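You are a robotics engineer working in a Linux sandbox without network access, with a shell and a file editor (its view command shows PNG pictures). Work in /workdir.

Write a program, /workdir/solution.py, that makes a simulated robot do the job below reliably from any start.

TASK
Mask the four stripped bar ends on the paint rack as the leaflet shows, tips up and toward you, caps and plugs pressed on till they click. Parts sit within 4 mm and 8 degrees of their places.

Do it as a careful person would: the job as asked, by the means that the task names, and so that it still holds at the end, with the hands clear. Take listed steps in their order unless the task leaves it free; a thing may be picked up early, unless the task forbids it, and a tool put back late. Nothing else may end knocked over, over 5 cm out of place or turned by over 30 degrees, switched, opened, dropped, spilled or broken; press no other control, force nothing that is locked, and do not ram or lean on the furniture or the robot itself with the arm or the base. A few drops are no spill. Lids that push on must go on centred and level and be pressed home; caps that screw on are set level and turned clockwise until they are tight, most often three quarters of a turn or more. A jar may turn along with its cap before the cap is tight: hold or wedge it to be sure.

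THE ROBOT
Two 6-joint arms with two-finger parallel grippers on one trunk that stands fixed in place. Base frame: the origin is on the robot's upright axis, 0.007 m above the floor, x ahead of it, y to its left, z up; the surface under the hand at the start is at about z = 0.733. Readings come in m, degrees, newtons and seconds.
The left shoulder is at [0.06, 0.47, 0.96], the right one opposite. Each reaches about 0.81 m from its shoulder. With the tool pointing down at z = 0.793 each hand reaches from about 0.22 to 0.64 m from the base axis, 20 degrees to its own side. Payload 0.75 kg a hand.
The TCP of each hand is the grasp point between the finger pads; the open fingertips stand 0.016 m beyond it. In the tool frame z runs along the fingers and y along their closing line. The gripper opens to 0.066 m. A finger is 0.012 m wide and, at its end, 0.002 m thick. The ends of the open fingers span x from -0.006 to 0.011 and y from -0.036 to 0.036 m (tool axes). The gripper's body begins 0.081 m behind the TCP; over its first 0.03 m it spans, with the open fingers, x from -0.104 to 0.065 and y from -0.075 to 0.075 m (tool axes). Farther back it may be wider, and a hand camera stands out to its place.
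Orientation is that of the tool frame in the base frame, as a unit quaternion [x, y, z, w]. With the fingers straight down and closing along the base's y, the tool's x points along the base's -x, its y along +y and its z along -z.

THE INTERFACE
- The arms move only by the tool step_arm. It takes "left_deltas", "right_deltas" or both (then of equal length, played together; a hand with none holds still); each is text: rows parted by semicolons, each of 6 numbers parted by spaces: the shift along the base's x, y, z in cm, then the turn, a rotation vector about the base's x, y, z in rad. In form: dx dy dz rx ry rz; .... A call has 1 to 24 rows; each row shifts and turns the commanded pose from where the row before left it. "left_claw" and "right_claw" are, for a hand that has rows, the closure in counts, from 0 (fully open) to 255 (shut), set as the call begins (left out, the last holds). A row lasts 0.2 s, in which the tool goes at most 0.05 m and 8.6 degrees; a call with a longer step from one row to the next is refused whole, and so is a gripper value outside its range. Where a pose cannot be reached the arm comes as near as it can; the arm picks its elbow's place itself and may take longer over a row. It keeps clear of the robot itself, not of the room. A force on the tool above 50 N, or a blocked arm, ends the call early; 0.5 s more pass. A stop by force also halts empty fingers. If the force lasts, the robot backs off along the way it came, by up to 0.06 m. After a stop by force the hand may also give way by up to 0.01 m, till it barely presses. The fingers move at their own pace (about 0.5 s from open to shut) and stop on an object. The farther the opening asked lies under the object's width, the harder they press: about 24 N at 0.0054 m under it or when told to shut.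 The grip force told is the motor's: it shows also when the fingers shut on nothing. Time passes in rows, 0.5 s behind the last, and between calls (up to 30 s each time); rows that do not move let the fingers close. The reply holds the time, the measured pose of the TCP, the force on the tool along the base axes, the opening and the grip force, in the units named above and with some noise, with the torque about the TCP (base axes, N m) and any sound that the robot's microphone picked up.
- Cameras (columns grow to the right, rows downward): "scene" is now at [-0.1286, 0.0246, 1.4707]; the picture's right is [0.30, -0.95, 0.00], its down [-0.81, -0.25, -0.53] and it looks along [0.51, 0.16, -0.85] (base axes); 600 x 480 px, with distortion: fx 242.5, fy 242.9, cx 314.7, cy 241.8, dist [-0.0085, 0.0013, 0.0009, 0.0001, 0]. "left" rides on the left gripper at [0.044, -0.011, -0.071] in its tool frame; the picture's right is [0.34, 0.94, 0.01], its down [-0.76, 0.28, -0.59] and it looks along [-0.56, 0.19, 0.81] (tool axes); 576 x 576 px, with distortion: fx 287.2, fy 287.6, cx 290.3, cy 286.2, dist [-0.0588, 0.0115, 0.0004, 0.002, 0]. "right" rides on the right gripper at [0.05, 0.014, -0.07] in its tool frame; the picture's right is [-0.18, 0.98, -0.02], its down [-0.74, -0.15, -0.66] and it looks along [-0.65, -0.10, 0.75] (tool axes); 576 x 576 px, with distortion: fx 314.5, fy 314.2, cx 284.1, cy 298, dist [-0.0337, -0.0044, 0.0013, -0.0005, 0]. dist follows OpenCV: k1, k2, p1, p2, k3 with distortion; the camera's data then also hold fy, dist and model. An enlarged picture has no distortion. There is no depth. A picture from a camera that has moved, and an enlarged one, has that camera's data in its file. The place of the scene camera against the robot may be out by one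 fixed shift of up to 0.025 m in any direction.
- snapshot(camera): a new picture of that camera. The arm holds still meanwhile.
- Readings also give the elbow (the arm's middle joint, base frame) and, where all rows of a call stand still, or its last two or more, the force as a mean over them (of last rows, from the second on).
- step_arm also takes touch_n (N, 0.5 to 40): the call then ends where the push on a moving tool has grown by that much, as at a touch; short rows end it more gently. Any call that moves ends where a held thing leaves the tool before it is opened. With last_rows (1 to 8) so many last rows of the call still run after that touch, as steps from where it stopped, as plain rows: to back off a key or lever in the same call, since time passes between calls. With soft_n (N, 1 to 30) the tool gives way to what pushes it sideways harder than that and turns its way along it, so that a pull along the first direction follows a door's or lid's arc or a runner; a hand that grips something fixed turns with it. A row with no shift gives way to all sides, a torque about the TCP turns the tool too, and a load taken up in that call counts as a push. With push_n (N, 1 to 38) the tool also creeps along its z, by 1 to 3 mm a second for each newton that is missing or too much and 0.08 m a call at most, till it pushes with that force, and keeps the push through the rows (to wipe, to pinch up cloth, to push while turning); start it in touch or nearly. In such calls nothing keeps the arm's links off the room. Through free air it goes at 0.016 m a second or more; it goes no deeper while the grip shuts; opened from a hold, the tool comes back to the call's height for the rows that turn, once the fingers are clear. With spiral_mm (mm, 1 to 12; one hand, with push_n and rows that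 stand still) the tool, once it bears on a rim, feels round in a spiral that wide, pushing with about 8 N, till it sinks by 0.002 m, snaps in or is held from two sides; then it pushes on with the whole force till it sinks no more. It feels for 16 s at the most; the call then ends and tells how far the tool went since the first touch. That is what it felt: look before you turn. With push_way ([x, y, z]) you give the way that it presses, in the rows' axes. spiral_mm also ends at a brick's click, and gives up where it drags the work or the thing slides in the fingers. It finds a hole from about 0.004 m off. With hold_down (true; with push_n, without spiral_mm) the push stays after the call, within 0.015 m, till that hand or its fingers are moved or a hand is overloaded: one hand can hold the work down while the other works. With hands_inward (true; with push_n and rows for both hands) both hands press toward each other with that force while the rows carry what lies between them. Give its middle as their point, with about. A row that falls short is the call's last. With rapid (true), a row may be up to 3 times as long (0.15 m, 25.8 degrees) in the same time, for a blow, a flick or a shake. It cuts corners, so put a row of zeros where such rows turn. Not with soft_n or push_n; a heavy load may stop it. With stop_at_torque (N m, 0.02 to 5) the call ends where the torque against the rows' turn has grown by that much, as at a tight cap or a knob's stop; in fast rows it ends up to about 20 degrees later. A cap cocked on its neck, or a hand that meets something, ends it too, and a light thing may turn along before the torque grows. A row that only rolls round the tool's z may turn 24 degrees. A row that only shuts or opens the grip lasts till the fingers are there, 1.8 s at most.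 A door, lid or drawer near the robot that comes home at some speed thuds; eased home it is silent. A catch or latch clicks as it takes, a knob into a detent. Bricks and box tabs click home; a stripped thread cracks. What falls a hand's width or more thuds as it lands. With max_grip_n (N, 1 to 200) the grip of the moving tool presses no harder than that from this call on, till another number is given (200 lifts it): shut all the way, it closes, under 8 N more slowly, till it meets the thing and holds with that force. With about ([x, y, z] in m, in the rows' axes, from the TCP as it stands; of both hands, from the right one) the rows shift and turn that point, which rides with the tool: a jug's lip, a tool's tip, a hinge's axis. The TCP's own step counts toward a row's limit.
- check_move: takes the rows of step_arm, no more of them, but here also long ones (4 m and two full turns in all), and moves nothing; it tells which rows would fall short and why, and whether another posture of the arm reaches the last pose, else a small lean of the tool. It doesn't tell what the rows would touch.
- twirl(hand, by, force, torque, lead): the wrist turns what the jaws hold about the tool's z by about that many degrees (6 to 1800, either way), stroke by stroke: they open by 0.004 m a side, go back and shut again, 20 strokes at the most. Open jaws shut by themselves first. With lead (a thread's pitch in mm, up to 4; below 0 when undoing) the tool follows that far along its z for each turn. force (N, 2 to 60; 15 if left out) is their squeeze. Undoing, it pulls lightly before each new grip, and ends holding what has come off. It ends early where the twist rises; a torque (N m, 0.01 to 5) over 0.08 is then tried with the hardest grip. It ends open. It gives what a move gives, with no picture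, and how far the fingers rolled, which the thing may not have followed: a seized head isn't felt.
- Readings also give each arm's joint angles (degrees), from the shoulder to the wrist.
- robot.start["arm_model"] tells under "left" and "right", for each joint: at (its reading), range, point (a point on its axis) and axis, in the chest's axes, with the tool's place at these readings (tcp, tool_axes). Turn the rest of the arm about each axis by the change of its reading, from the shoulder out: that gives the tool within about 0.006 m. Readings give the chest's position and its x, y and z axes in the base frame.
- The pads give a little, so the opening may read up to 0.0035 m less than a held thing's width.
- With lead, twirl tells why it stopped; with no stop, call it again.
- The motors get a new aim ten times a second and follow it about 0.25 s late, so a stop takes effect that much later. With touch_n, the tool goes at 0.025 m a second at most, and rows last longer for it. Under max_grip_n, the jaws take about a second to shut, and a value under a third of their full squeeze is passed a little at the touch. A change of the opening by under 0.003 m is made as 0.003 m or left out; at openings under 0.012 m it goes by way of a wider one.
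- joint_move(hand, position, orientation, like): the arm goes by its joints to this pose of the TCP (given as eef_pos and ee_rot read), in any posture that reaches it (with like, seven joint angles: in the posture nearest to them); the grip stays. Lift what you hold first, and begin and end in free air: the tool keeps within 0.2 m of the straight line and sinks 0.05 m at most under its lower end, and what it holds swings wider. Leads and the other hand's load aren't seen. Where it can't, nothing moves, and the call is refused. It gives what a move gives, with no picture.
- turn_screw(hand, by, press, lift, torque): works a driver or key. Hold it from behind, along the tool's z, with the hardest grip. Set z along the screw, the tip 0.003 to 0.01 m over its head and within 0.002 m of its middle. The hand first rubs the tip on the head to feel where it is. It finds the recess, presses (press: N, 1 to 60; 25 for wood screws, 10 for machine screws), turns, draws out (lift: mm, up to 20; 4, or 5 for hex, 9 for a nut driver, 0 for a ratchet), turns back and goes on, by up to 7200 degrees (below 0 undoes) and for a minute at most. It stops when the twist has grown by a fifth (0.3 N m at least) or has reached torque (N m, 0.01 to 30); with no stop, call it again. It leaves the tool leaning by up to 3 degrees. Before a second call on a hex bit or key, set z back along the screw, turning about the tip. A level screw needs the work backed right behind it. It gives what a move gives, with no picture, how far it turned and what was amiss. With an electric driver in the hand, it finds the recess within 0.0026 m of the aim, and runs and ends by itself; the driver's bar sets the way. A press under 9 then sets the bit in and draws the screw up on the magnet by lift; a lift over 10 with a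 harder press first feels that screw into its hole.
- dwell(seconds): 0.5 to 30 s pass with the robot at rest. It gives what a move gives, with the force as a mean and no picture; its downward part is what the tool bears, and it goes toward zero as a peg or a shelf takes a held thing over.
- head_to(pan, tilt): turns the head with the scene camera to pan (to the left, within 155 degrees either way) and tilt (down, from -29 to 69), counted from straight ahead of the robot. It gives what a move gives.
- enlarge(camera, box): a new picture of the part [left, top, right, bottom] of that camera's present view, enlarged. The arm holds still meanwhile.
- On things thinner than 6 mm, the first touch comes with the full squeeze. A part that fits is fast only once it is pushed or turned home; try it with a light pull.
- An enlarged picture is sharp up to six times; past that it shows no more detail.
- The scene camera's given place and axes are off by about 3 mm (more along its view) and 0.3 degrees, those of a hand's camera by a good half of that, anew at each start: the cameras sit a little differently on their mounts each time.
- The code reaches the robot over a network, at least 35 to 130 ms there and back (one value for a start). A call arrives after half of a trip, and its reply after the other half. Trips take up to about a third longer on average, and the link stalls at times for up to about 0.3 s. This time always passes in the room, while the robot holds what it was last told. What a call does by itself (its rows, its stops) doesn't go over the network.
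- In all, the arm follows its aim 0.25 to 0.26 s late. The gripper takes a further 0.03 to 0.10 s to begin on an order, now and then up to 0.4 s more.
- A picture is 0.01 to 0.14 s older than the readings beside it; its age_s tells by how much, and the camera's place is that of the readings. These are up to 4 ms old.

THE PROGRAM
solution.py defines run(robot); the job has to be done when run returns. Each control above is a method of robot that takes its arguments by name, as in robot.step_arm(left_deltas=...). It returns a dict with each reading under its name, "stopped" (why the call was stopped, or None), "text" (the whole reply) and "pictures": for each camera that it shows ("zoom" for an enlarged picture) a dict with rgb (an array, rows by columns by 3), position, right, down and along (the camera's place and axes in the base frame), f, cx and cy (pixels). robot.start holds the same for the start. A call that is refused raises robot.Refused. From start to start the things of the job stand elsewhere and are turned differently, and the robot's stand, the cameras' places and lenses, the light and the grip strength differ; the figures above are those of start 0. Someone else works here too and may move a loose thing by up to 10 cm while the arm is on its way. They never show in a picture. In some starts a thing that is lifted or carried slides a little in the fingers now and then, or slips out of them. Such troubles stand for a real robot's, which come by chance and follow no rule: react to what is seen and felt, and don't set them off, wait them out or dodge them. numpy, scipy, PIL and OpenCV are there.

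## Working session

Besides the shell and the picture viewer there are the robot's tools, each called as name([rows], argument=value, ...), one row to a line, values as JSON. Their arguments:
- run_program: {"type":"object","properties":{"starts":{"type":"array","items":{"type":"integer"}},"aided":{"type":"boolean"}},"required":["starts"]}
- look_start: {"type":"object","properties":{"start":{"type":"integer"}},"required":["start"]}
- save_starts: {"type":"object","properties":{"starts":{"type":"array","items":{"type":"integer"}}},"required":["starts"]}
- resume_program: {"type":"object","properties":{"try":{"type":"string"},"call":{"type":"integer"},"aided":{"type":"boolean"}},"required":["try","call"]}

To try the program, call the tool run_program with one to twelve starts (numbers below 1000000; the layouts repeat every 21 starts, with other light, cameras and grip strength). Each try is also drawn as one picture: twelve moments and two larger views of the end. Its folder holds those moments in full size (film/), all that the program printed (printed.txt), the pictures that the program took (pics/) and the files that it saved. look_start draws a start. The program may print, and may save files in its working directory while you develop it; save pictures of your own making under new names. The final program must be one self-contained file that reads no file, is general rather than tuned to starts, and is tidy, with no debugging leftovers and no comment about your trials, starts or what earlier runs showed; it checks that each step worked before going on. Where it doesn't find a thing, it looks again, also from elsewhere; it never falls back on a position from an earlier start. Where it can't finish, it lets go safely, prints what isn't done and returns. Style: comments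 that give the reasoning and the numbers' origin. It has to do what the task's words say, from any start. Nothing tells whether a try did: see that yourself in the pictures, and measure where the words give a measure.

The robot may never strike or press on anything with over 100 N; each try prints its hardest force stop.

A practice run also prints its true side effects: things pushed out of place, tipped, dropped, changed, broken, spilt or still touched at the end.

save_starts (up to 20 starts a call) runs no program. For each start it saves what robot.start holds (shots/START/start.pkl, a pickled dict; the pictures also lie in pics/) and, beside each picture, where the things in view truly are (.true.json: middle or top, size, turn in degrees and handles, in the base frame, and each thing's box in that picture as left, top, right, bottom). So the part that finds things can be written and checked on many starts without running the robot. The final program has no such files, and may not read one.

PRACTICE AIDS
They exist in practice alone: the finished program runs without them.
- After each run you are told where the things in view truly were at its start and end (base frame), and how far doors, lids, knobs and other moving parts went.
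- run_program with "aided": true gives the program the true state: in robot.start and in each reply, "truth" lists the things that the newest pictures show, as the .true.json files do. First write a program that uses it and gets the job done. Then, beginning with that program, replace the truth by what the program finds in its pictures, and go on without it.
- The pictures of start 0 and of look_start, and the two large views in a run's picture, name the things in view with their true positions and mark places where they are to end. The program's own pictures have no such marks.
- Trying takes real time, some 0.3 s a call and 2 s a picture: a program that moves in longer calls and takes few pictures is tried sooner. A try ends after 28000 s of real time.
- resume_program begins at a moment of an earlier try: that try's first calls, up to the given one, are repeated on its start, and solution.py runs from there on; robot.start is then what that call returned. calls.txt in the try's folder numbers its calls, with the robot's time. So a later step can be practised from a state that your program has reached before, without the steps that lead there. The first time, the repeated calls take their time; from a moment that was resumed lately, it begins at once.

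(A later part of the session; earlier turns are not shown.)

```bash
cd /workdir && ls runs | tail -20 && wc -l src/*.py && diff -rq src tmp/src_033; cat dev/faults.py
```

```text
028_start238
028_start239
029_start234
030_start234
031_start239
032_start302
033_start240
033_start241
033_start242
033_start243
033_start244
033_start245
033_start246
033_start247
mock0
mock10
mock12
mock3
mock7
mock9
   134 src/a_base.py
   160 src/b_shape.py
    81 src/c_robot.py
   185 src/d_picture.py
   386 src/e_world.py
   333 src/f_search.py
   520 src/g_plan.py
   233 src/h_arm.py
   626 src/i_job.py
  2658 total

# ---- practice only: my own program drops one part of each kind, to exercise the recovery
class _Fault: plan=None; count=Counter()
_bring=Job.bring
def _faulty_bring(J,arm,thing,carry,way):
    if _Fault.plan is None:
        rng=_Fault.rng=np.random.default_rng(int(J.world.table*1e7))
        _Fault.plan={k:(int(rng.integers(4)),float(rng.choice([0,0,0,rng.uniform(.1,.3),rng.uniform(.2,.5)]))) for k in ORDER};say('!! FAULTS',_Fault.plan)
    n=_Fault.count[thing.kind];_Fault.count[thing.kind]+=1;when,part=_Fault.plan[thing.kind]
    if n!=when: return _bring(J,arm,thing,carry,way)
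    follow=arm.follow
    arm.follow=lambda path,**k:follow(path[:max(1,round(part*len(path)))],**k)
    try:
        if part: _bring(J,arm,thing,carry,way+(np.r_[_Fault.rng.normal(0,.003,2),0] if part==1 else 0))
    finally: del arm.follow
    if not part and _Fault.rng.random()<.7:
        with suppress(Mishap): arm.line(shifted(arm.tool,EZ*.01)@frame(R=rot(np.r_[_Fault.rng.normal(0,1,2).clip(-1.5,1.5)*(5 if thing.kind=='bar' else 14)*DEG,0])))
    asked=arm.asked;say('!! DROP',_nm(thing),part,J.world.pose(thing)[:3,3].round(3))
    arm.grip(arm.opening+7*MM);arm.grip(asked)
    raise Mishap('injected drop')
Job.bring=_faulty_bring
```

```bash
cd /workdir && cat src/i_job.py
```

```text
# ---------------------------------------------------------------- the job

# How far under its width the grip is told to close on each kind, in mm. 3 mm gives about 6 N,
# which leaves the thin cap round; 8 mm gives the full force.
SQUEEZE = {"spindle": 8, "collar": 3.8, "bar": 8, "cap": 3, "plug": 8}
PATIENCE = {"spindle": 4, "collar": 2, "bar": 4, "cap": 2, "plug": 1}  # how often a stall is met with more force


def leaning(side, x, y, z, azimuth=0, lean=0):
    """A tool pose given for the right arm (m, degrees), mirrored for the left one."""
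    mirror = -1 if side == "left" else 1
    return frame([x, mirror * y, z], rot(EZ * mirror * azimuth * DEG) @ rot(EY * (180 - lean) * DEG))


def same_spin(kind, pose, like):
    """A part's pose with the spin of `like`, if the part is round."""
    return pose if kind == "bar" else spun(pose, like)


class Job:
    def __init__(self, robot):
        self.robot = robot
        self.world = World(robot.start)
        self.arms = {side: Arm(robot, self.world, side) for side in SIDES}
        self.wide = self.clutter = self.schedule = None
        self.tries = Counter()  # goes at mending each mounted part
        self.setbacks = 0       # mishaps since a part last went on
        self.snap_force = {}    # what each cap has clicked at

    # ---- getting about

    def travel(self, arm, tool, opening=None):
        """Take a hand, with what it holds, over everything to a pose in free air."""
        world, goal = self.world, arm.joints_for(tool, 0)
        if self.clutter is None:  # nothing is known yet, but the hands start well over the table
            return arm.follow(eased([arm.q] + joint_line(arm.q, goal))[1:])
        hand = [finger_points(opening or arm.opening), body_points(world, arm.side)]
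        hand += [world.skin(thing.shape, inverse(arm.tool) @ world.pose(thing))[::7]
                 for thing in world.known() if thing.hand == arm.side]
        room = Room(world, self.clutter)
        for _ in range(3):
            with suppress(FellShort):  # this can happen where the wrist is straight; from there it goes on well
                return arm.follow(route(room, arm.side, arm.q, goal, np.vstack(hand)), opening=opening)
        raise Mishap("the %s arm doesn't get there" % arm.side)

    def park(self, *sides):
        """Over its own shoulder's line a hand is out of the scene camera's view and the other's way."""
        for side in sides:
            tool = leaning(side, .3, -.45, self.world.table + .31)
            if np.linalg.norm(self.arms[side].tool[:3, 3] - tool[:3, 3]) > .04:
                self.travel(self.arms[side], tool)

    # ---- looking

    def overview(self):
        """The whole work area from the scene camera, put together from six enlarged parts."""
        self.park(*SIDES)
        corners = np.array([(x, y, self.world.table) for x in (.2, .84) for y in (-.56, .56)])
        pixels = self.wide.project(apply(inverse(self.wide.told), corners))
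        low, high = np.maximum(pixels.min(0), 0), np.minimum(pixels.max(0), self.wide.size)
        tile = self.wide.size * ((high - low) / (2.85, 1.9) / self.wide.size).max()
        boxes = [np.r_[u, v, u + tile[0], v + tile[1]] for v in (low[1], high[1] - tile[1])
                 for u in np.linspace(low[0], high[0] - tile[0], 3)]
        picture = Picture("scene", stitched([
            self.robot.enlarge(camera="scene", box=[int(edge) for edge in box])["pictures"]["zoom"] for box in boxes]))
        self.world.prepare(picture)
        return picture

    def get_to_know(self):
        """Find the things, then learn where the hands truly are."""
        world = self.world
        self.park(*SIDES)
        self.robot.head_to(pan=(0, 9, -9)[self.setbacks % 3], tilt=50)
        self.wide = Picture("scene", self.robot.snapshot(camera="scene")["pictures"]["scene"])
        picture = self.overview()
        find_upright(world, picture)
        if len(world.known()) < len(world.things) / 2:
            raise Mishap("most of the parts don't show")
        self.clutter = Clutter(world, picture)
        for arm in self.arms.values():
            self.calibrate(arm)
        if len(world.known()) < len(world.things):
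            # A part that wasn't found is one of the patches of clutter that are under 5 cm wide.
            picture = self.take_stock(cv2.morphologyEx(self.clutter.bare, cv2.MORPH_CLOSE, np.ones((13, 13))))
        self.clutter = Clutter(world, picture)
        self.schedule = Schedule(world, self.clutter)

    def viewpoints(self, side):
        """Tool poses in free air from which a hand's camera looks over the table."""
        room = Room(self.world, self.clutter)
        grid = product((.28, .36, .44, .52), (-.42, -.3, -.18, -.06, .06), self.world.table + np.array([.17, .25]),
                       (-60, 10, 80, 140), (0, 22))
        tools = [leaning(side, *entry) for entry in grid]
        return [tool for tool in tools
                if posture_cost(arm_joints(side, tool)) < 1.5 and room.hand_cost(side, tool, WIDEST, -.03 * EZ) < .1]

    def calibrate(self, arm):
        """Learn an arm's joint offsets from the four views that tell the most."""
        world, useful = self.world, 0
        views = [(tool, world.preview(arm.side, arm_joints(arm.side, tool))) for tool in self.viewpoints(arm.side)]
        for _ in range(10):
            # A bearing is good to about 2 mrad.
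            gains = [np.linalg.slogdet(np.eye(len(H)) + H @ world.P @ H.T / .002 ** 2)[1] * (len(H) >= 8) for _, H in views]
            self.travel(arm, views.pop(np.argmax(gains))[0])
            useful += len(world.observe(arm.picture(), world.known(), at_least=3)) >= 3
            if useful == 4:
                return self.park(arm.side)
        raise Mishap("the %s hand's camera doesn't show the parts" % arm.side)

    def look(self, arm, *bodies, but=()):
        """Look closely at some (kind, pose) and learn from what shows; returns the picture and the sightings."""
        picture = arm.picture(np.vstack([self.world.skin(SHAPES[kind], pose)[::10] for kind, pose in bodies]))
        return picture, self.world.observe(picture, [thing for thing in self.world.known() if thing not in but])

    def sees(self, arm, thing):
        """Look closely at a part; returns whether it shows about where it was."""
        self.world.loosen(thing.slot, spread([.7, .7, 0], [0, 0, .5]))
        return thing in self.look(arm, (thing.kind, self.world.pose(thing)))[1]

    def look_at_held(self, arm, thing, *bodies, but=()):
        """See how a part sits in the fingers, where it may have slid or swung."""
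        world = self.world
        held = inverse(arm.tool) @ world.pose(thing)
        to_origin = lever(held[:3, 3] - PAD)
        world.loosen(thing.slot, to_origin @ spread([.6, .1, .6], [.4, 1.2, .4]) @ to_origin.T)
        picture, seen = self.look(arm, (thing.kind, world.pose(thing)), *bodies, but=[thing, *but])
        poses = [arm.tool @ frame(PAD + EZ * slid * MM, rot(EY * swing * DEG)) @ frame(-PAD) @ held
                 for slid in (-4, 0, 4) for swing in range(-44, 45, 4)]
        near = world.match(picture, [thing]).get(thing)
        wide = world.sight(picture, thing, poses, 8 * MM, floor=.36)
        if wide and (not near or wide.merit > 1.2 * near.merit):
            world.put_in_hand(thing, arm.side, inverse(arm.tool) @ world.from_picture(picture, wide.pose), spread(3, 4))
            near = wide
        if not near or not world.absorb(picture, {thing: near}):
            raise Mishap("the %s doesn't show in the hand" % thing.kind)
        return picture

    def look_at_seat(self, arm, thing, number):
        """See a held part and its seat in one picture; returns the seat."""
        world, kind = self.world, thing.kind
        bars = [world.mounted("bar", number)] if kind == "plug" else []
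        picture = self.look_at_held(arm, thing, (kind, world.seat(kind, number) @ frame(EZ * TRAVEL[kind] * MM / 3)), but=bars)
        if not all(find_swung(world, picture, bar, 10) for bar in bars):
            raise Mishap("a bar end's mouth doesn't show where it was")
        return world.seat(kind, number)

    def inspect(self, arm, thing):
        """Look whether a part that was left on its seat is all the way on."""
        world, kind, number = self.world, thing.kind, thing.seat
        bars = [world.mounted("bar", number)] if kind == "plug" else []
        world.jostle(number)
        seat = world.seat(kind, number)
        picture, _ = self.look(arm, (kind, seat), (kind, seat @ frame(EZ * TRAVEL[kind] * MM)), but=[thing, *bars])
        if bars and find_swung(world, picture, thing, 20):
            world.observe(picture, bars)
        if not find_on_seat(world, picture, thing, number):
            raise Mishap("the %s doesn't show on its seat" % kind)

    def look_at_swing(self, arm, thing):
        """See how far a mounted bar end, or its plug, has swung round."""
        world = self.world
        bar, plug = (world.mounted(kind, thing.seat) for kind in ("bar", "plug"))
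        picture, _ = self.look(arm, (thing.kind, world.pose(thing)), but=[bar, plug])
        # From above, the bare tube mirrors the table, and its edges are faint.
        if not (plug and find_swung(world, picture, plug, 20) or find_swung(world, picture, bar, 20, floor=.3)):
            raise Mishap("a mounted %s doesn't show where it was" % thing.kind)

    def take_stock(self, bare=None):
        """Look over the whole table for what has moved or gone missing; returns the picture."""
        world, bare = self.world, self.clutter.bare if bare is None else bare
        picture = self.overview()
        for bar in world.known("bar"):
            if bar.seat is not None and not find_swung(world, picture, bar, 30):
                find_swung(world, picture, bar, 180)
        seen = world.observe(picture, world.known())
        for thing in world.known()[::-1]:
            if thing is not world.rack and thing not in seen and not world.is_covered(thing) and world.in_view(picture, thing):
                world.lose(thing)
        world.prepare(picture)
        find_missing(world, picture, bare, .6)
        self.search_by_hand(bare)
        return picture

    def search_by_hand(self, bare):
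        """What the scene camera can't see may show to a hand, most likely near where it last was.

        Each view takes in what the others left out, and makes do with a poorer fit.
        """
        world = self.world
        lost = [thing.last_place for thing in world.things if not thing.known]
        if not lost:
            return
        ground = np.array(list(product(np.arange(.22, .75, .03), np.arange(-.5, .51, .03), [world.table])))
        views, unseen = [], 1 + 30 * np.exp(-cKDTree(lost).query(ground[:, :2])[0] / .07)
        for side in SIDES:
            for tool in self.viewpoints(side):
                camera = tool @ world.mounts[side]
                places, steep = apply(inverse(camera), ground), unit(camera[:3, 3] - ground)[:, 2]
                views.append((side, tool, (abs(places[:, :2]).max(1) < .85 * places[:, 2]) * (steep > .6) * steep))
        for floor in np.linspace(.58, .5, 10):
            side, tool, shown = views.pop(np.argmax([view[2] @ unseen for view in views]))
            unseen *= 1 - .8 * shown
            self.park(*set(SIDES) - {side})
            self.travel(self.arms[side], tool, WIDEST)
            picture = self.arms[side].picture()
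            world.observe(picture, world.known())
            find_missing(world, picture, bare, floor)
            if len(world.known()) == len(world.things):
                return
        raise Mishap("a %s is nowhere to be seen" % next(thing.kind for thing in world.things if not thing.known))

    # ---- handling

    def approach(self, arm, thing, carry, way=None):
        """Hover over a part and look at it; returns the exact tool pose for the carry and the way back from it."""
        world, tool = self.world, carry.start @ inverse(carry.held)
        way = way_up(tool) if way is None else way
        self.park(*set(SIDES) - {arm.side})
        arm.parted = carry.opening
        self.travel(arm, shifted(tool, way), arm.parted)
        if thing.seat is not None and thing.kind in ("bar", "plug"):
            self.look_at_swing(arm, thing)
        elif thing.seat is not None:
            if world.is_cocked(thing, 5) and thing.kind == "cap" or not self.sees(arm, thing):
                self.inspect(arm, thing)
        else:
            if not self.sees(arm, thing):
                world.lose(thing)
            if not thing.known or np.linalg.norm((world.pose(thing) - carry.start)[:3, 3]) > 6 * MM:
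                raise Mishap("the %s isn't where it was" % thing.kind)
        return same_spin(thing.kind, world.pose(thing), carry.start) @ inverse(carry.held), way

    def descend(self, arm, tool, way):
        if arm.correction(shifted(tool, way), PAD, unit(way), 3 * MM, .02)[0] > 1:
            arm.line(shifted(tool, .8 * way))
        arm.line(shifted(tool, unit(way) * MM), 8 * MM)
        if not arm.settle(tool, across=1 * MM, along=1 * MM):
            arm.back_off(shifted(tool, way))
            raise Mishap("the fingers met something on their way down")

    def let_go(self, arm, way):
        arm.relax()
        arm.grip(arm.parted)
        arm.line(shifted(arm.tool, way))

    def pick(self, arm, thing, carry):
        world, kind = self.world, thing.kind
        width = WIDTH[kind] * world.scale * MM
        tool, way = self.approach(arm, thing, carry)
        self.descend(arm, tool, way)
        arm.grip(width - SQUEEZE[kind] * MM, gently=SQUEEZE[kind] < 5)
        if not (arm.holds and -4.5 * MM < arm.opening - width < 2 * MM):  # the pads give by up to 3.5 mm
            self.let_go(arm, way)
            raise Mishap("the fingers missed the %s" % kind)
        held = inverse(arm.tool) @ tool @ carry.held
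        turn = rot(EY * twist_between(carry.held, held)[4])
        slid = (apply(held @ inverse(carry.held), PAD) - PAD) * [1, 0, 1]
        held = frame(PAD + slid, turn) @ frame(-PAD) @ carry.held
        to_origin = lever(held[:3, 3] - PAD)
        world.put_in_hand(thing, arm.side, held, to_origin @ spread([.5, .4, .5], [1, 1.5, 1]) @ to_origin.T)
        arm.line(shifted(arm.tool, way))
        self.look_at_held(arm, thing)

    def aim(self, arm, thing, pose):
        """The tool pose that puts the held part at this pose, and the part's origin in the tool."""
        now = self.world.pose(thing)
        held = inverse(arm.tool) @ now
        return same_spin(thing.kind, pose, now) @ inverse(held), held[:3, 3]

    def bring(self, arm, thing, carry, way):
        """Carry the held part to that far short of the carry's end."""
        held = same_spin(thing.kind, inverse(arm.tool) @ self.world.pose(thing), carry.held)
        self.travel(arm, shifted(carry.end @ inverse(held), way))

    def set_down(self, arm, thing, carry):
        world, kind = self.world, thing.kind
< truncated lines 277-325 >
...apply(home, point)) @ axis
            entered = left < travel - min(5 * MM, .6 * (travel - end))
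            stalled = before - left < .25 * step
            stalls += stalled
            if left < end + .9 * MM or stalls > patience + entered:
                return entered
            before, step = left, min(left - end, 7 * MM if entered else 3.5 * MM)
            q = arm.correction(shifted(home, axis * (left - step)), point, axis, (1.2 if entered else .6) * MM, .7 * MM)[1]
            arm.follow(arm.wiggle(q, point) if stalled else [q], strain=arm.pushing(-axis * 1.5 * stalls, point))

    def push_in(self, arm, home, point, axis):
        """Push a held plug that has entered its tube on till it clicks.

        A push along its axis would bear the tip down, and the bar end's ring would prise the cap off.
        So the tip is raised by 3.5 mm, to the middle of its play, and pushed nearly level.
        """
        world, home = self.world, shifted(home, EZ * 3.5 * MM)
        snaps = world.snaps[world.at_pin]
        self.slide(arm, home, point, axis, TRAVEL["plug"] * world.scale * MM, MM, 0)
        if world.snaps[world.at_pin] == snaps:
            arm.bear_on(arm.correction(home, point, axis, MM, MM)[1], -unit(axis * [1, 1, .4]), point,
                        (1.5, 3, 4.5, 6, 8, 10, 12, 15, 18))

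    def slide_on(self, arm, thing, number, home, point, axis):
        """Slide a part that is lined up onto its seat; returns whether it is on.

        A part that catches on the rim turns in the fingers, or pushes a bar end aside, while the
        hand goes on as if all were well. So unless it clicks, a picture has to show it entered.
        """
        world, kind, snaps = self.world, thing.kind, self.world.snaps[number]
        travel, end = TRAVEL[kind] * world.scale * MM, let_go_at(world, kind)
        halt = {"bar": travel - 9 * MM, "plug": travel - 4 * MM}.get(kind, end)
        if not self.slide(arm, home, point, axis, travel, halt, PATIENCE[kind]):
            return False
        if kind == "plug" and world.snaps[number] == snaps:
            self.push_in(arm, home, point, axis)
        if world.snaps[number] > snaps:
            return True
        world.jostle(number)
        seat = self.look_at_seat(arm, thing, number)
        place = (inverse(seat) @ world.pose(thing))[:3, 3]
        if np.hypot(*place[:2]) > 3.5 * MM or travel - place[2] < .4 * (travel - halt) - MM * (kind == "collar"):
            return False
        home, point = self.aim(arm, thing, seat)
        if kind == "bar":
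            self.slide(arm, home, point, axis, travel, end, PATIENCE[kind])
        if kind == "collar":  # let go more than about 1.3 mm off centre, it cocks and hangs
            arm.settle(shifted(home, axis * end), point, axis, .6 * MM, 1.3 * MM, tries=10)
        return True

    def mount(self, arm, thing, carry, number):
        world, kind = self.world, thing.kind
        way = way_off(world, kind, carry.end)
        self.bring(arm, thing, carry, way)
        world.at_pin = number
        for _ in range(5):
            there, home, point, axis = self.line_up(arm, thing, number)
            try:
                if there and self.slide_on(arm, thing, number, home, point, axis):
                    break
            except Mishap:
                if not arm.holds:
                    self.let_go(arm, way)
                    raise
            arm.relax()
            arm.back_off(shifted(home, way - axis * 8 * MM))
            world.jostle(number)
        else:
            raise Mishap("the %s doesn't go on" % kind)
        world.put_on_seat(thing, number, spun(world.seat(kind, number), world.pose(thing)))
        self.let_go(arm, way - axis * let_go_at(world, kind))
        self.inspect(arm, thing)

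    def get_at(self, thing, carry, way=None):
        """Hover over a mounted part; returns the arm, its exact tool pose at the part, and the way back."""
        if not carry.side:
            raise Mishap("no hand can get at a mounted %s" % thing.kind)
        arm, self.world.at_pin = self.arms[carry.side], thing.seat
        return arm, *self.approach(arm, thing, carry, way)

    def take_hold(self, thing, squeeze):
        """Close the fingers on a mounted part, to so many mm under its width; returns what get_at does."""
        planner, room = self.schedule.planners[thing.kind], self.schedule.room([thing])
        way = self.world.seat("plug", thing.seat)[:3, 2] * .03 if thing.kind == "plug" else None
        arm, tool, way = self.get_at(thing, planner.carry(planner.stations(room, self.world.pose(thing), way)), way)
        self.descend(arm, tool, way)
        arm.grip((WIDTH[thing.kind] * self.world.scale - squeeze) * MM, gently=squeeze < 5)
        return arm, tool, way

    def press(self, thing):
        """Press a cap or collar down with the fingertips. A grip would squash it.

        A collar that hangs is cocked, and only jams harder under an even push. It drops once its
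        high side is brought down.
        """
        world, kind, number, tip = self.world, thing.kind, thing.seat, TIP_CORNERS[1]
        first, last, uphill = press_stroke(world, thing)
        planner, axis = Planner(world, kind, presses(kind, world.scale)), first[:3, 2]
        way = way_off(world, kind, first) - axis * (world.proud(thing) - 5 * MM)
        stations = planner.stations(self.schedule.room([thing]), shifted(last, axis * 2 * MM), way)
        for station in stations:
            station.favour(last[:3, 3], uphill)
        carry = planner.carry(stations)
        arm = self.get_at(thing, carry, way)[0]
        if kind == "cap" and self.tries[thing] == 1 and world.is_cocked(thing, 10):
            return  # this second view bears out that it has to be put on anew
        tool, goal = (spun(pose, carry.start) @ inverse(carry.held) for pose in press_stroke(world, thing)[:2])
        arm.line(shifted(tool, axis * 4 * MM), 8 * MM)
        if arm.settle(shifted(tool, axis * 2.5 * MM), tip, axis, (1.5 if kind == "cap" else .8) * MM, 2 * MM):
            stroke = tool[:3, 3] - goal[:3, 3]
            self.slide(arm, goal, tip, unit(stroke), np.linalg.norm(stroke), 0, 3 if kind == "collar" else 0)
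            if kind == "cap" and world.clicks_owed(number) > 0:
                self.snap_on(arm, thing, goal, axis)
        arm.relax()
        arm.line(shifted(goal, way))
        self.inspect(arm, thing)

    def snap_on(self, arm, cap, goal, axis):
        """Bear on a cap till it clicks. One that has clicked before won't need much more than it did then."""
        tip, snaps = TIP_CORNERS[1], self.world.snaps[cap.seat]
        forces = range(3, min(self.snap_force.get(cap, 27), 27) + 7, 3)
        force = arm.bear_on(arm.correction(goal, tip, axis, MM, MM)[1], -axis, tip, forces)
        if self.world.snaps[cap.seat] > snaps:
            self.snap_force[cap] = max(force, self.snap_force.get(cap, 12))

    def remount(self, thing):
        """Lift off a cap or collar that is too cocked to be pressed, and put it on anew; False if no hand can."""
        planner, room, number = self.schedule.planners[thing.kind], self.schedule.room([thing]), thing.seat
        carry = planner.carry(planner.stations(room, self.world.pose(thing)), planner.seat_stations(room, number))
        if carry.side:
            self.pick(self.arms[carry.side], thing, carry)
            self.mount(self.arms[carry.side], thing, carry, number)
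        return bool(carry.side)

    def reseat(self, thing):
        """Take a mounted spindle, bar end or plug again and guide it home."""
        world, kind, number = self.world, thing.kind, thing.seat
        axis = world.seat(kind, number)[:3, 2]
        arm, tool, way = self.take_hold(thing, 3 if kind == "bar" else SQUEEZE[kind])
        pose, proud = world.pose(thing), max(world.proud(thing), 0)
        home = spun(world.seat(kind, number), pose) @ inverse(pose) @ tool
        arm.line(shifted(home, axis * proud), 4 * MM, strain=STILL)
        if kind == "plug":
            self.push_in(arm, home, PAD, axis)
        else:
            self.slide(arm, home, apply(inverse(tool), pose[:3, 3]), axis, proud, 0, PATIENCE[kind])
        self.let_go(arm, way)
        self.inspect(arm, thing)

    def square(self, bar):
        """Turn a mounted bar end square to the rack, between fingers that are too loose to lever it.

        It is taken by its plug if it has one: there the fingers' play makes the smallest angle.
        """
        world, plug = self.world, self.world.mounted("plug", bar.seat)
        handle = plug if plug and plug.home else bar
        arm, tool, way = self.take_hold(handle, -.5)
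        pose = world.pose(handle)
        world.swing(bar.seat, -world.skew(bar))
        goal = world.pose(handle) @ inverse(pose) @ tool
        arm.line(goal, 4 * MM)
        arm.settle(goal, PAD, world.pose(bar)[:3, 1], 2.5 * MM, .4 * MM, tries=4)
        self.let_go(arm, way)
        self.look_at_swing(arm, handle)

    # ---- the whole

    def needs_press(self, thing):
        """Whether a part is on its seat but not home. A cap that has popped may need it anew."""
        world, number = self.world, thing.seat
        if number is None or thing.kind not in CLICKING or not thing.home:
            return number is not None and not thing.home
        plugged = world.mounted("plug", number)
        suspect = thing.kind == "plug" or world.pops[number] or not plugged
        return suspect and world.clicks_owed(number) > 0 and self.tries[thing, world.pops[number]] < (2 if plugged else 4)

    def is_askew(self, thing, degrees):
        return thing.kind == "bar" and thing.seat is not None and abs(self.world.skew(thing)) > degrees * DEG

    def mend(self, thing, degrees):
        """Have another go at a mounted part that isn't home, or off square by over so many degrees.

        Returns False if it needs none, or has had enough of them.
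        """
        world, turns = self.world, self.tries[thing, "turns"]
        if self.needs_press(thing) and self.tries[thing] < 8:
            self.tries.update([thing, (thing, world.pops[thing.seat])])
            limit = 10 if thing.kind == "cap" else 15 if self.tries[thing] == 5 else 40
            if thing.kind not in PRESSED_TOP:
                self.reseat(thing)
            elif not (self.tries[thing] > (thing.kind == "cap") and world.is_cocked(thing, limit) and self.remount(thing)):
                self.press(thing)
        elif self.is_askew(thing, max(degrees, 1 + .4 * turns)) and turns < 8:
            self.tries[thing, "turns"] += 1
            self.square(thing)
        else:
            return False
        return True

    def move_next(self, kind):
        thing, carry, number = self.schedule.next_carry(kind)
        self.tries[thing, "moves"] += 1
        if self.tries[thing, "moves"] > 14:
            raise Mishap("a %s can't be brought to its place" % thing.kind)
        if not carry.side:
            carry = self.schedule.sweep(thing)
            return self.sweep(self.arms[carry.side], thing, carry)
        arm = self.arms[carry.side]
        try:
            self.pick(arm, thing, carry)
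            if number is None:
                self.set_down(arm, thing, carry)
            else:
                self.mount(arm, thing, carry, number)
                self.setbacks = 0
        except Mishap:
            self.schedule.planners[thing.kind].shun(carry)
            raise

    def next_step(self):
        """Do the first thing that is still to be done; False if there is none."""
        world = self.world
        for kind in ORDER:
            if any(self.mend(thing, 6) for thing in world.known(kind)):
                return True
            if world.open_seats(kind):
                self.move_next(kind)
                return True
            if kind != ORDER[-1] and not self.tries[kind]:  # each finished step is looked over once
                self.tries[kind] += 1
                self.take_stock()
                return True
        self.take_stock()
        # A bar end that is a degree off square has its plug 2 mm out of place.
        return any(world.open_seats(kind) for kind in ORDER) or any(self.mend(thing, 1) for thing in world.known())

    def put_away(self, arm, thing):
        """Set a held part down on a free spot: upright if the hand can, else as it is held."""
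        world, kind, pose = self.world, thing.kind, self.world.pose(thing)
        ways = Ways((inverse(arm.tool) @ pose)[None], np.zeros(1), [arm.parted])
        planner, room = Planner(world, kind, ways, [arm.side]), self.schedule.room(done=ORDER)
        for poses in (upright_poses(kind), *halfway_poses(world, thing), lying(world, kind, EZ * 4 * MM, -pose[2, :3], 45)):
            carry = planner.to_table(room, poses)
            if carry.side:
                return self.set_down(arm, thing, carry)
        raise Mishap("there is no place to set the %s down" % kind)

    def free_hands(self):
        world = self.world
        for arm in self.arms.values():
            arm.relax()
            thing = world.held(arm.side)
            if thing and arm.holds:
                self.put_away(arm, thing)
            elif thing:
                world.lose(thing)
            elif arm.holds:  # it was broken off while it gripped a part in its place
                arm.grip(arm.parted)

    def undone(self):
        """What is still amiss, in words."""
        world = self.world
        faults = ["no %s on pin %d" % (kind, number + 1) for kind in ORDER for number in world.open_seats(kind)]
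        faults += ["the %s on pin %d is out of place" % (thing.kind, thing.seat + 1) for thing in world.known()
                   if thing.seat is not None and (not thing.home or self.is_askew(thing, 4))]
        return faults + ["a click is missing on pin %d" % (number + 1) for number in range(4) if world.clicks_owed(number) > 0]

    def work(self):
        """Go through the job. After each mishap, free the hands, see how things stand and go on from there."""
        for _ in range(40):
            try:
                if self.schedule:
                    self.free_hands()
                    self.take_stock()
                else:
                    self.get_to_know()
                while self.next_step():
                    pass
                return
            except (Mishap, self.robot.Refused) as mishap:
                print("Setback:", mishap)
                self.setbacks += 1
                if self.setbacks > 7:
                    return

    def finish(self):
        for _ in range(3):
            with suppress(Mishap, self.robot.Refused):
                self.free_hands()
                self.park(*SIDES)
                break
        faults = self.undone()
        print("Not done: " + "; ".join(faults) if faults else "All four bar ends are masked.")


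def run(robot):
    cv2.setNumThreads(1)
    job = Job(robot)
    try:
        job.work()
    finally:
        job.finish()
```

```bash
cd /workdir && sed -n 274,328p src/i_job.py; cat src/h_arm.py
```

```text
    def set_down(self, arm, thing, carry):
        world, kind = self.world, thing.kind
        self.bring(arm, thing, carry, EZ * 20 * MM)
        with suppress(Mishap):  # even a part that doesn't show is safest on the table
            self.look_at_held(arm, thing)
        tool, point = self.aim(arm, thing, carry.end)
        arm.line(shifted(tool, EZ * 3 * MM), 8 * MM)
        arm.settle(shifted(tool, EZ * 3 * MM), point, across=3 * MM, along=2 * MM)
        arm.line(tool, strain=STILL)
        pose = world.pose(thing)
        if pose[2, 2] > .9:
            pose = standing(kind, np.r_[pose[:2, 3], world.table], heading(pose[:3, 0]))
        world.put_on_table(thing, pose, 3, lies_flat=pose[2, 2] > .9)
        self.let_go(arm, way_up(tool))

    def sweep(self, arm, thing, carry):
        tool, way = self.approach(arm, thing, carry)
        self.descend(arm, tool, way)
        self.world.lose(thing)
        stroke = (carry.end - carry.start)[:3, 3]
        arm.line(shifted(tool, stroke), 4 * MM, strain=STILL)
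        arm.back_off(shifted(tool, way + .6 * stroke))
        self.take_stock()

    def line_up(self, arm, thing, number):
        """Hold a part 2 mm before its seat, by pictures that show both.

        Returns whether it got there, the tool's pose with the part home, the part's origin in the
        tool, and the seat's axis.
        """
        world, kind = self.world, thing.kind
        travel = TRAVEL[kind] * world.scale * MM
        for gap, across in ((8 * MM, 2 * MM), (2 * MM, .9 * MM)):
            seat = self.look_at_seat(arm, thing, number)
            axis, (home, point) = seat[:3, 2], self.aim(arm, thing, seat)
            goal = shifted(home, axis * (travel + gap))
            if not np.isfinite(posture_cost(arm.joints_for(home, arm.q[3]), spare=0)):
                raise Mishap("the %s has turned too far in the fingers" % kind)
            if gap > 5 * MM:
                arm.line(goal, 6 * MM)
            there = arm.settle(goal, point, axis, across, gap / 4 + 1.3 * MM)
        return there, home, point, axis

    def slide(self, arm, home, point, axis, travel, end, patience):
        """Edge a part along its seat till it is `end` short of home; returns whether it has entered.

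        Steps are short till it is past the chamfers. Each time it stalls it is wiggled, under 1.5 N more.
        """
        stalls, before, step = 0, np.inf, 0
        while True:
            left = (apply(arm.tool, point) - apply(home, point)) @ axis
            entered = left < travel - min(5 * MM, .6 * (travel - end))
            stalled = before - left < .25 * step
            stalls += stalled
# ---------------------------------------------------------------- moving

def friction(q):
    """How far each joint's command has to lead it to move it, and how far gravity takes it along.

    Measured by reversing the joints; both grow with the lever of the weight that a joint bears.
    """
    forearm = .7 * FOREARM * np.sin(q[1] + q[2])
    whole = forearm + UPPER_ARM[0] * np.cos(q[1]) + UPPER_ARM[2] * np.sin(q[1])
    return (np.array([.12, .5 + 1.65 * whole, .33 + .5 * forearm, .06, .16, .02]) * DEG,
            np.array([0, 3 * whole, 2.7 * forearm, 0, 0, 0]) * DEG)


STIFFNESS = np.array([43, 265, 227, 78, 37, 10.4])      # N m a radian, from how the joints give under load
SCATTER = np.array([.06, .12, .16, .05, .1, .05]) * DEG  # of where a joint that was moved comes to rest
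STILL = np.zeros(6)


def past_straight_wrist(path):
    """The robot finds its joints from the poses, which near a straight wrist leave both rolls open.

    So the wrist is taken through there in one row of 8 degrees, with the other joints at rest.
    """
    path = path[:1] + [q for q in path[1:-1] if abs(q[4]) > 4 * DEG] + path[-1:]
    safe = path[:1]
    for a, b in zip(path, path[1:]):
        if a[4] * b[4] < 0:
            straight = a + (b - a) * a[4] / (a[4] - b[4])
            safe += [straight + np.eye(6)[4] * np.sign(q[4]) * 4 * DEG for q in (a, b)]
        safe.append(b)
    return safe


class Arm:
    """Moves one tool to true poses.

    A joint starts to move only once its command leads it by its friction band. So the rows carry
    that lead along, and turn it round wherever the joint turns round. The joints are also springs
    of very different stiffness: to push straight, each is wound up by its own share of the force.
    """

    def __init__(self, robot, world, side):
        self.robot, self.world, self.side = robot, world, side
        self.lens = robot.start["pictures"][side]
        self.lead = np.zeros(6)    # command less joint angle, without gravity's share
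        self.strain = np.zeros(6)  # the part of the lead that is meant to push
        self.asked = WIDEST        # the opening that the grip was last told
        self.parted = WIDEST       # the opening that the fingers came with, and let go with
        self.reply = robot.start

    @property
    def q(self):
        return self.world.joints[self.side] + self.world.x[World.OFFSETS[self.side]]

    @property
    def tool(self):
        return self.world.tool(self.side)[0]

    @property
    def opening(self):
        return self.world.opening[self.side]

    @property
    def holds(self):
        return self.opening > self.asked + .5 * MM and self.world.squeeze[self.side] > 2

    def joints_for(self, tool, roll_near):
        q = arm_joints(self.side, nudged(tool, -self.world.x[World.WOBBLE[self.side]]), roll_near)
        if not ((q > JOINT_LOW) & (q < JOINT_HIGH)).all():
            raise Mishap("a pose is out of the %s arm's reach" % self.side)
        return q

    def send(self, rows, opening=None, **options):
        """Play rows of twists (m, rad)."""
        if opening is not None:
            self.asked = opening
            options[self.side + "_claw"] = int(np.clip(round(255 * (1 - opening / WIDEST)), 0, 255))
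        for first in range(0, len(rows), 24):
            options[self.side + "_deltas"] = ";".join(
                "%.2f %.2f %.2f %.3f %.3f %.3f" % (*row[:3] * 100, *row[3:]) for row in rows[first:first + 24])
            self.reply = self.robot.step_arm(**options)
            self.world.read(self.reply)
            stopped = self.reply["stopped"]
            if stopped or "out of reach" in self.reply["text"]:
                self.lead, self.strain = STILL, STILL  # the robot has set the command to where the arm is
                raise (Mishap if stopped else FellShort)("the %s arm was %s" % (self.side, stopped or "out of reach"))

    def rows(self, commands):
        """Rows that take the command from the first of these true joint angles through the others."""
        offsets = self.world.x[World.OFFSETS[self.side]]
        at, *goals = (arm_pose(self.side, q)[0] for q in past_straight_wrist([q - offsets for q in commands]))
        rows = []
        for goal in goals:
            whole = twist_between(at, goal)
            for left in range(int(max(np.linalg.norm(whole[:3]) / .049, np.linalg.norm(whole[3:]) / .147)), -1, -1):
                row = twist_between(at, goal) / (left + 1)
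                rows.append(np.r_[row[:3].round(4), row[3:].round(3)])  # as the robot rounds them
                at = nudged(at, rows[-1])
        return rows

    def follow(self, path, opening=None, strain=None):
        """Go through a list of true joint angles; in touch with something if a strain is given."""
        start = q = self.q
        band, sag = friction(q)
        # A joint that is to stay is eased off its band's edge, or the command's jitter would move it.
        idle = np.maximum(band - 2.5 * SCATTER, 0)
        lead, way = np.clip(self.lead - self.strain, -idle, idle), np.zeros(6)
        commands, strains = [q + self.lead - sag], np.linspace(self.strain, STILL if strain is None else strain, len(path) + 1)
        for goal, self.strain in zip(path, strains[1:]):
            way = np.where(abs(goal - q) > .02 * DEG, np.sign(goal - q), way)
            if len(commands) == 1:
                commands.append(q + np.where(way, way * band, lead) + strains[0] - sag)
            q, (band, sag) = goal, friction(goal)
            commands.append(q + np.where(way, way * band, lead) + self.strain - sag)
        self.send(self.rows(commands) + [STILL], opening)
        self.lead = commands[-1] + sag - self.q
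        if strain is None:  # in free air a joint that has moved shows where its band ends
            gone = abs(self.q - start)
            trust = np.clip(gone / DEG, .4, 1) * (gone > SCATTER / 2) * abs(way)
            self.lead = np.clip(self.lead + trust * (way * band - self.lead), -band, band)

    def line(self, goal, step=10 * MM, **options):
        start, path = self.tool, [self.q]
        whole = twist_between(start, goal)
        n = int(max(np.linalg.norm(whole[:3]) / step, np.linalg.norm(whole[3:]) / .1)) + 1
        for i in range(n):
            path.append(self.joints_for(nudged(start, whole * (i + 1) / n), path[-1][3]))
        self.follow(eased(path)[1:], **options)

    def correction(self, goal, point, axis, across, along):
        """How far the tool's `point` is from where goal puts it, in units of the given distances
        (and of 0.7 degrees), and the joint angles that set it right.

        Each of the big joints scatters by a mm at the tool, so it is moved only where that pays.
        """
        weight = np.eye(6) / (.7 * DEG)
        weight[:3, :3] = (np.eye(3) - np.outer(axis, axis)) / across + np.outer(axis, axis) / along
        weight = weight @ lever(goal[:3, :3] @ point)
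        now, per_joint = arm_pose(self.side, self.q)
        error, A = weight @ twist_between(self.tool, goal), weight @ per_joint
        choices = []
        for big in product((0, 1), repeat=3):
            used, change, rest = A * np.r_[big, 1, 1, 1], np.zeros(6), error
            for _ in range(2):
                change += np.linalg.solve(used.T @ used + np.eye(6) / (8 * DEG) ** 2, used.T @ rest)
                rest = error - weight @ twist_between(now, arm_pose(self.side, self.q + change)[0])
            choices.append((rest @ rest + np.sum((used * SCATTER) ** 2) / 2, tuple(change)))
        return max(np.linalg.norm(error[:3]), np.linalg.norm(error[3:]) / 1.5), self.q + min(choices)[1]

    def settle(self, goal, point=PAD, axis=EZ, across=.7 * MM, along=1.2 * MM, tries=8):
        """Edge the tool on until its `point` is within these distances of where goal puts it.

        Returns whether it came near that. A hand that stays 7 mm off is caught, and isn't driven on.
        """
        for done in range(tries + 1):
            error, q = self.correction(goal, point, axis, across, along)
            caught = done > 0 and np.linalg.norm(apply(goal, point) - apply(self.tool, point)) > 7 * MM
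            if error < 1 + .08 * done or caught or done == tries:
                return error < 3 and not caught
            self.follow([q])

    def back_off(self, goal):
        """Draw back from something in the way. The first move may do little more than take the load off."""
        for _ in range(2):
            self.line(goal, 6 * MM)

    def pushing(self, force, point):
        """The strain with which the tool pushes by this force at its `point`."""
        tool, per_joint = arm_pose(self.side, self.q)
        return force @ (lever(tool[:3, :3] @ point) @ per_joint)[:3] / STIFFNESS

    def wiggle(self, q, point):
        """A path round these joint angles on which the wrist takes the tool's `point` about 2 mm out."""
        tool, per_joint = arm_pose(self.side, q)
        levers = np.linalg.norm((lever(tool[:3, :3] @ point) @ per_joint)[:3, 3:5], axis=0)
        roll, pitch = np.eye(6)[3:5] * np.minimum(2 * MM / levers, DEG)[:, None]
        return [q + pitch, q + roll, q - pitch, q - roll, q]

    def bear_on(self, q, direction, point, forces):
        """From these joint angles push with each of the forces in turn, till something clicks or gives way.

        The command is moved against any sideways drift of the tool's `point`. Returns the last force.
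        """
        world, (band, sag) = self.world, friction(q)
        snaps, (tool, per_joint) = world.snaps[world.at_pin], arm_pose(self.side, q)
        per_shift = np.linalg.pinv(lever(tool[:3, :3] @ point) @ per_joint, .005)[:, :3]
        with suppress(Mishap):  # the robot's own limit may end the push
            for force in forces:
                self.strain = self.pushing(direction * force, point)
                command = q + self.strain + np.clip(2 * self.strain, -band, band) - sag
                self.send(self.rows([self.q + self.lead - sag, command]) + [STILL])
                self.lead = command + sag - self.q
                drift = apply(arm_pose(self.side, self.q)[0], point) - apply(tool, point)
                if world.snaps[world.at_pin] > snaps or np.linalg.norm(drift) > 9 * MM:
                    break
                q = q - .6 * per_shift @ (drift - direction * (drift @ direction))
            self.relax()
        return force

    def relax(self):
        """Stop pushing, so that the hand won't jump when it lets go."""
        if self.strain.any() or (abs(self.lead) > friction(self.q)[0] + .7 * DEG).any():
            self.follow([self.q], strain=STILL)

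    def grip(self, opening, gently=False):
        """Under a force limit the fingers close more slowly, and so don't strike what they are to hold lightly."""
        limit = 14 if gently else 200
        try:
            self.send(2 * [STILL], opening, max_grip_n=limit)
        except Mishap:  # a jolt as the fingers meet a part can stop the call
            self.send(2 * [STILL], opening, max_grip_n=limit)

    def picture(self, points=None):
        """A picture from this hand, enlarged on these points if there are any."""
        world, lens = self.world, self.lens
        size = np.shape(lens["rgb"])[0]
        middle, half = np.full(2, size / 2), size / 2
        if points is not None:
            seen = apply(inverse(self.tool @ world.mounts[self.side]), points)
            seen[:, 2] = np.maximum(seen[:, 2], .02)
            pixels = np.clip(lens["f"] * seen[:, :2] / seen[:, 2:] + (lens["cx"], lens["cy"]), 0, size)
            half = min(np.ptp(pixels, axis=0).max() / 2 + lens["f"] * .025 / seen[:, 2].mean(), half)
            middle = np.clip((pixels.min(0) + pixels.max(0)) / 2, half, size - half)
        box = [int(edge) for edge in np.r_[middle - half, middle + half]]
        reply = self.robot.enlarge(camera=self.side, box=box)
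        world.hear(reply)
        picture = Picture(self.side, reply["pictures"]["zoom"])
        tool = picture.told @ inverse(world.mounts[self.side])
        world.joints[self.side] = refined_joints(self.side, world.joints[self.side], tool)
        world.prepare(picture)
        return picture
```

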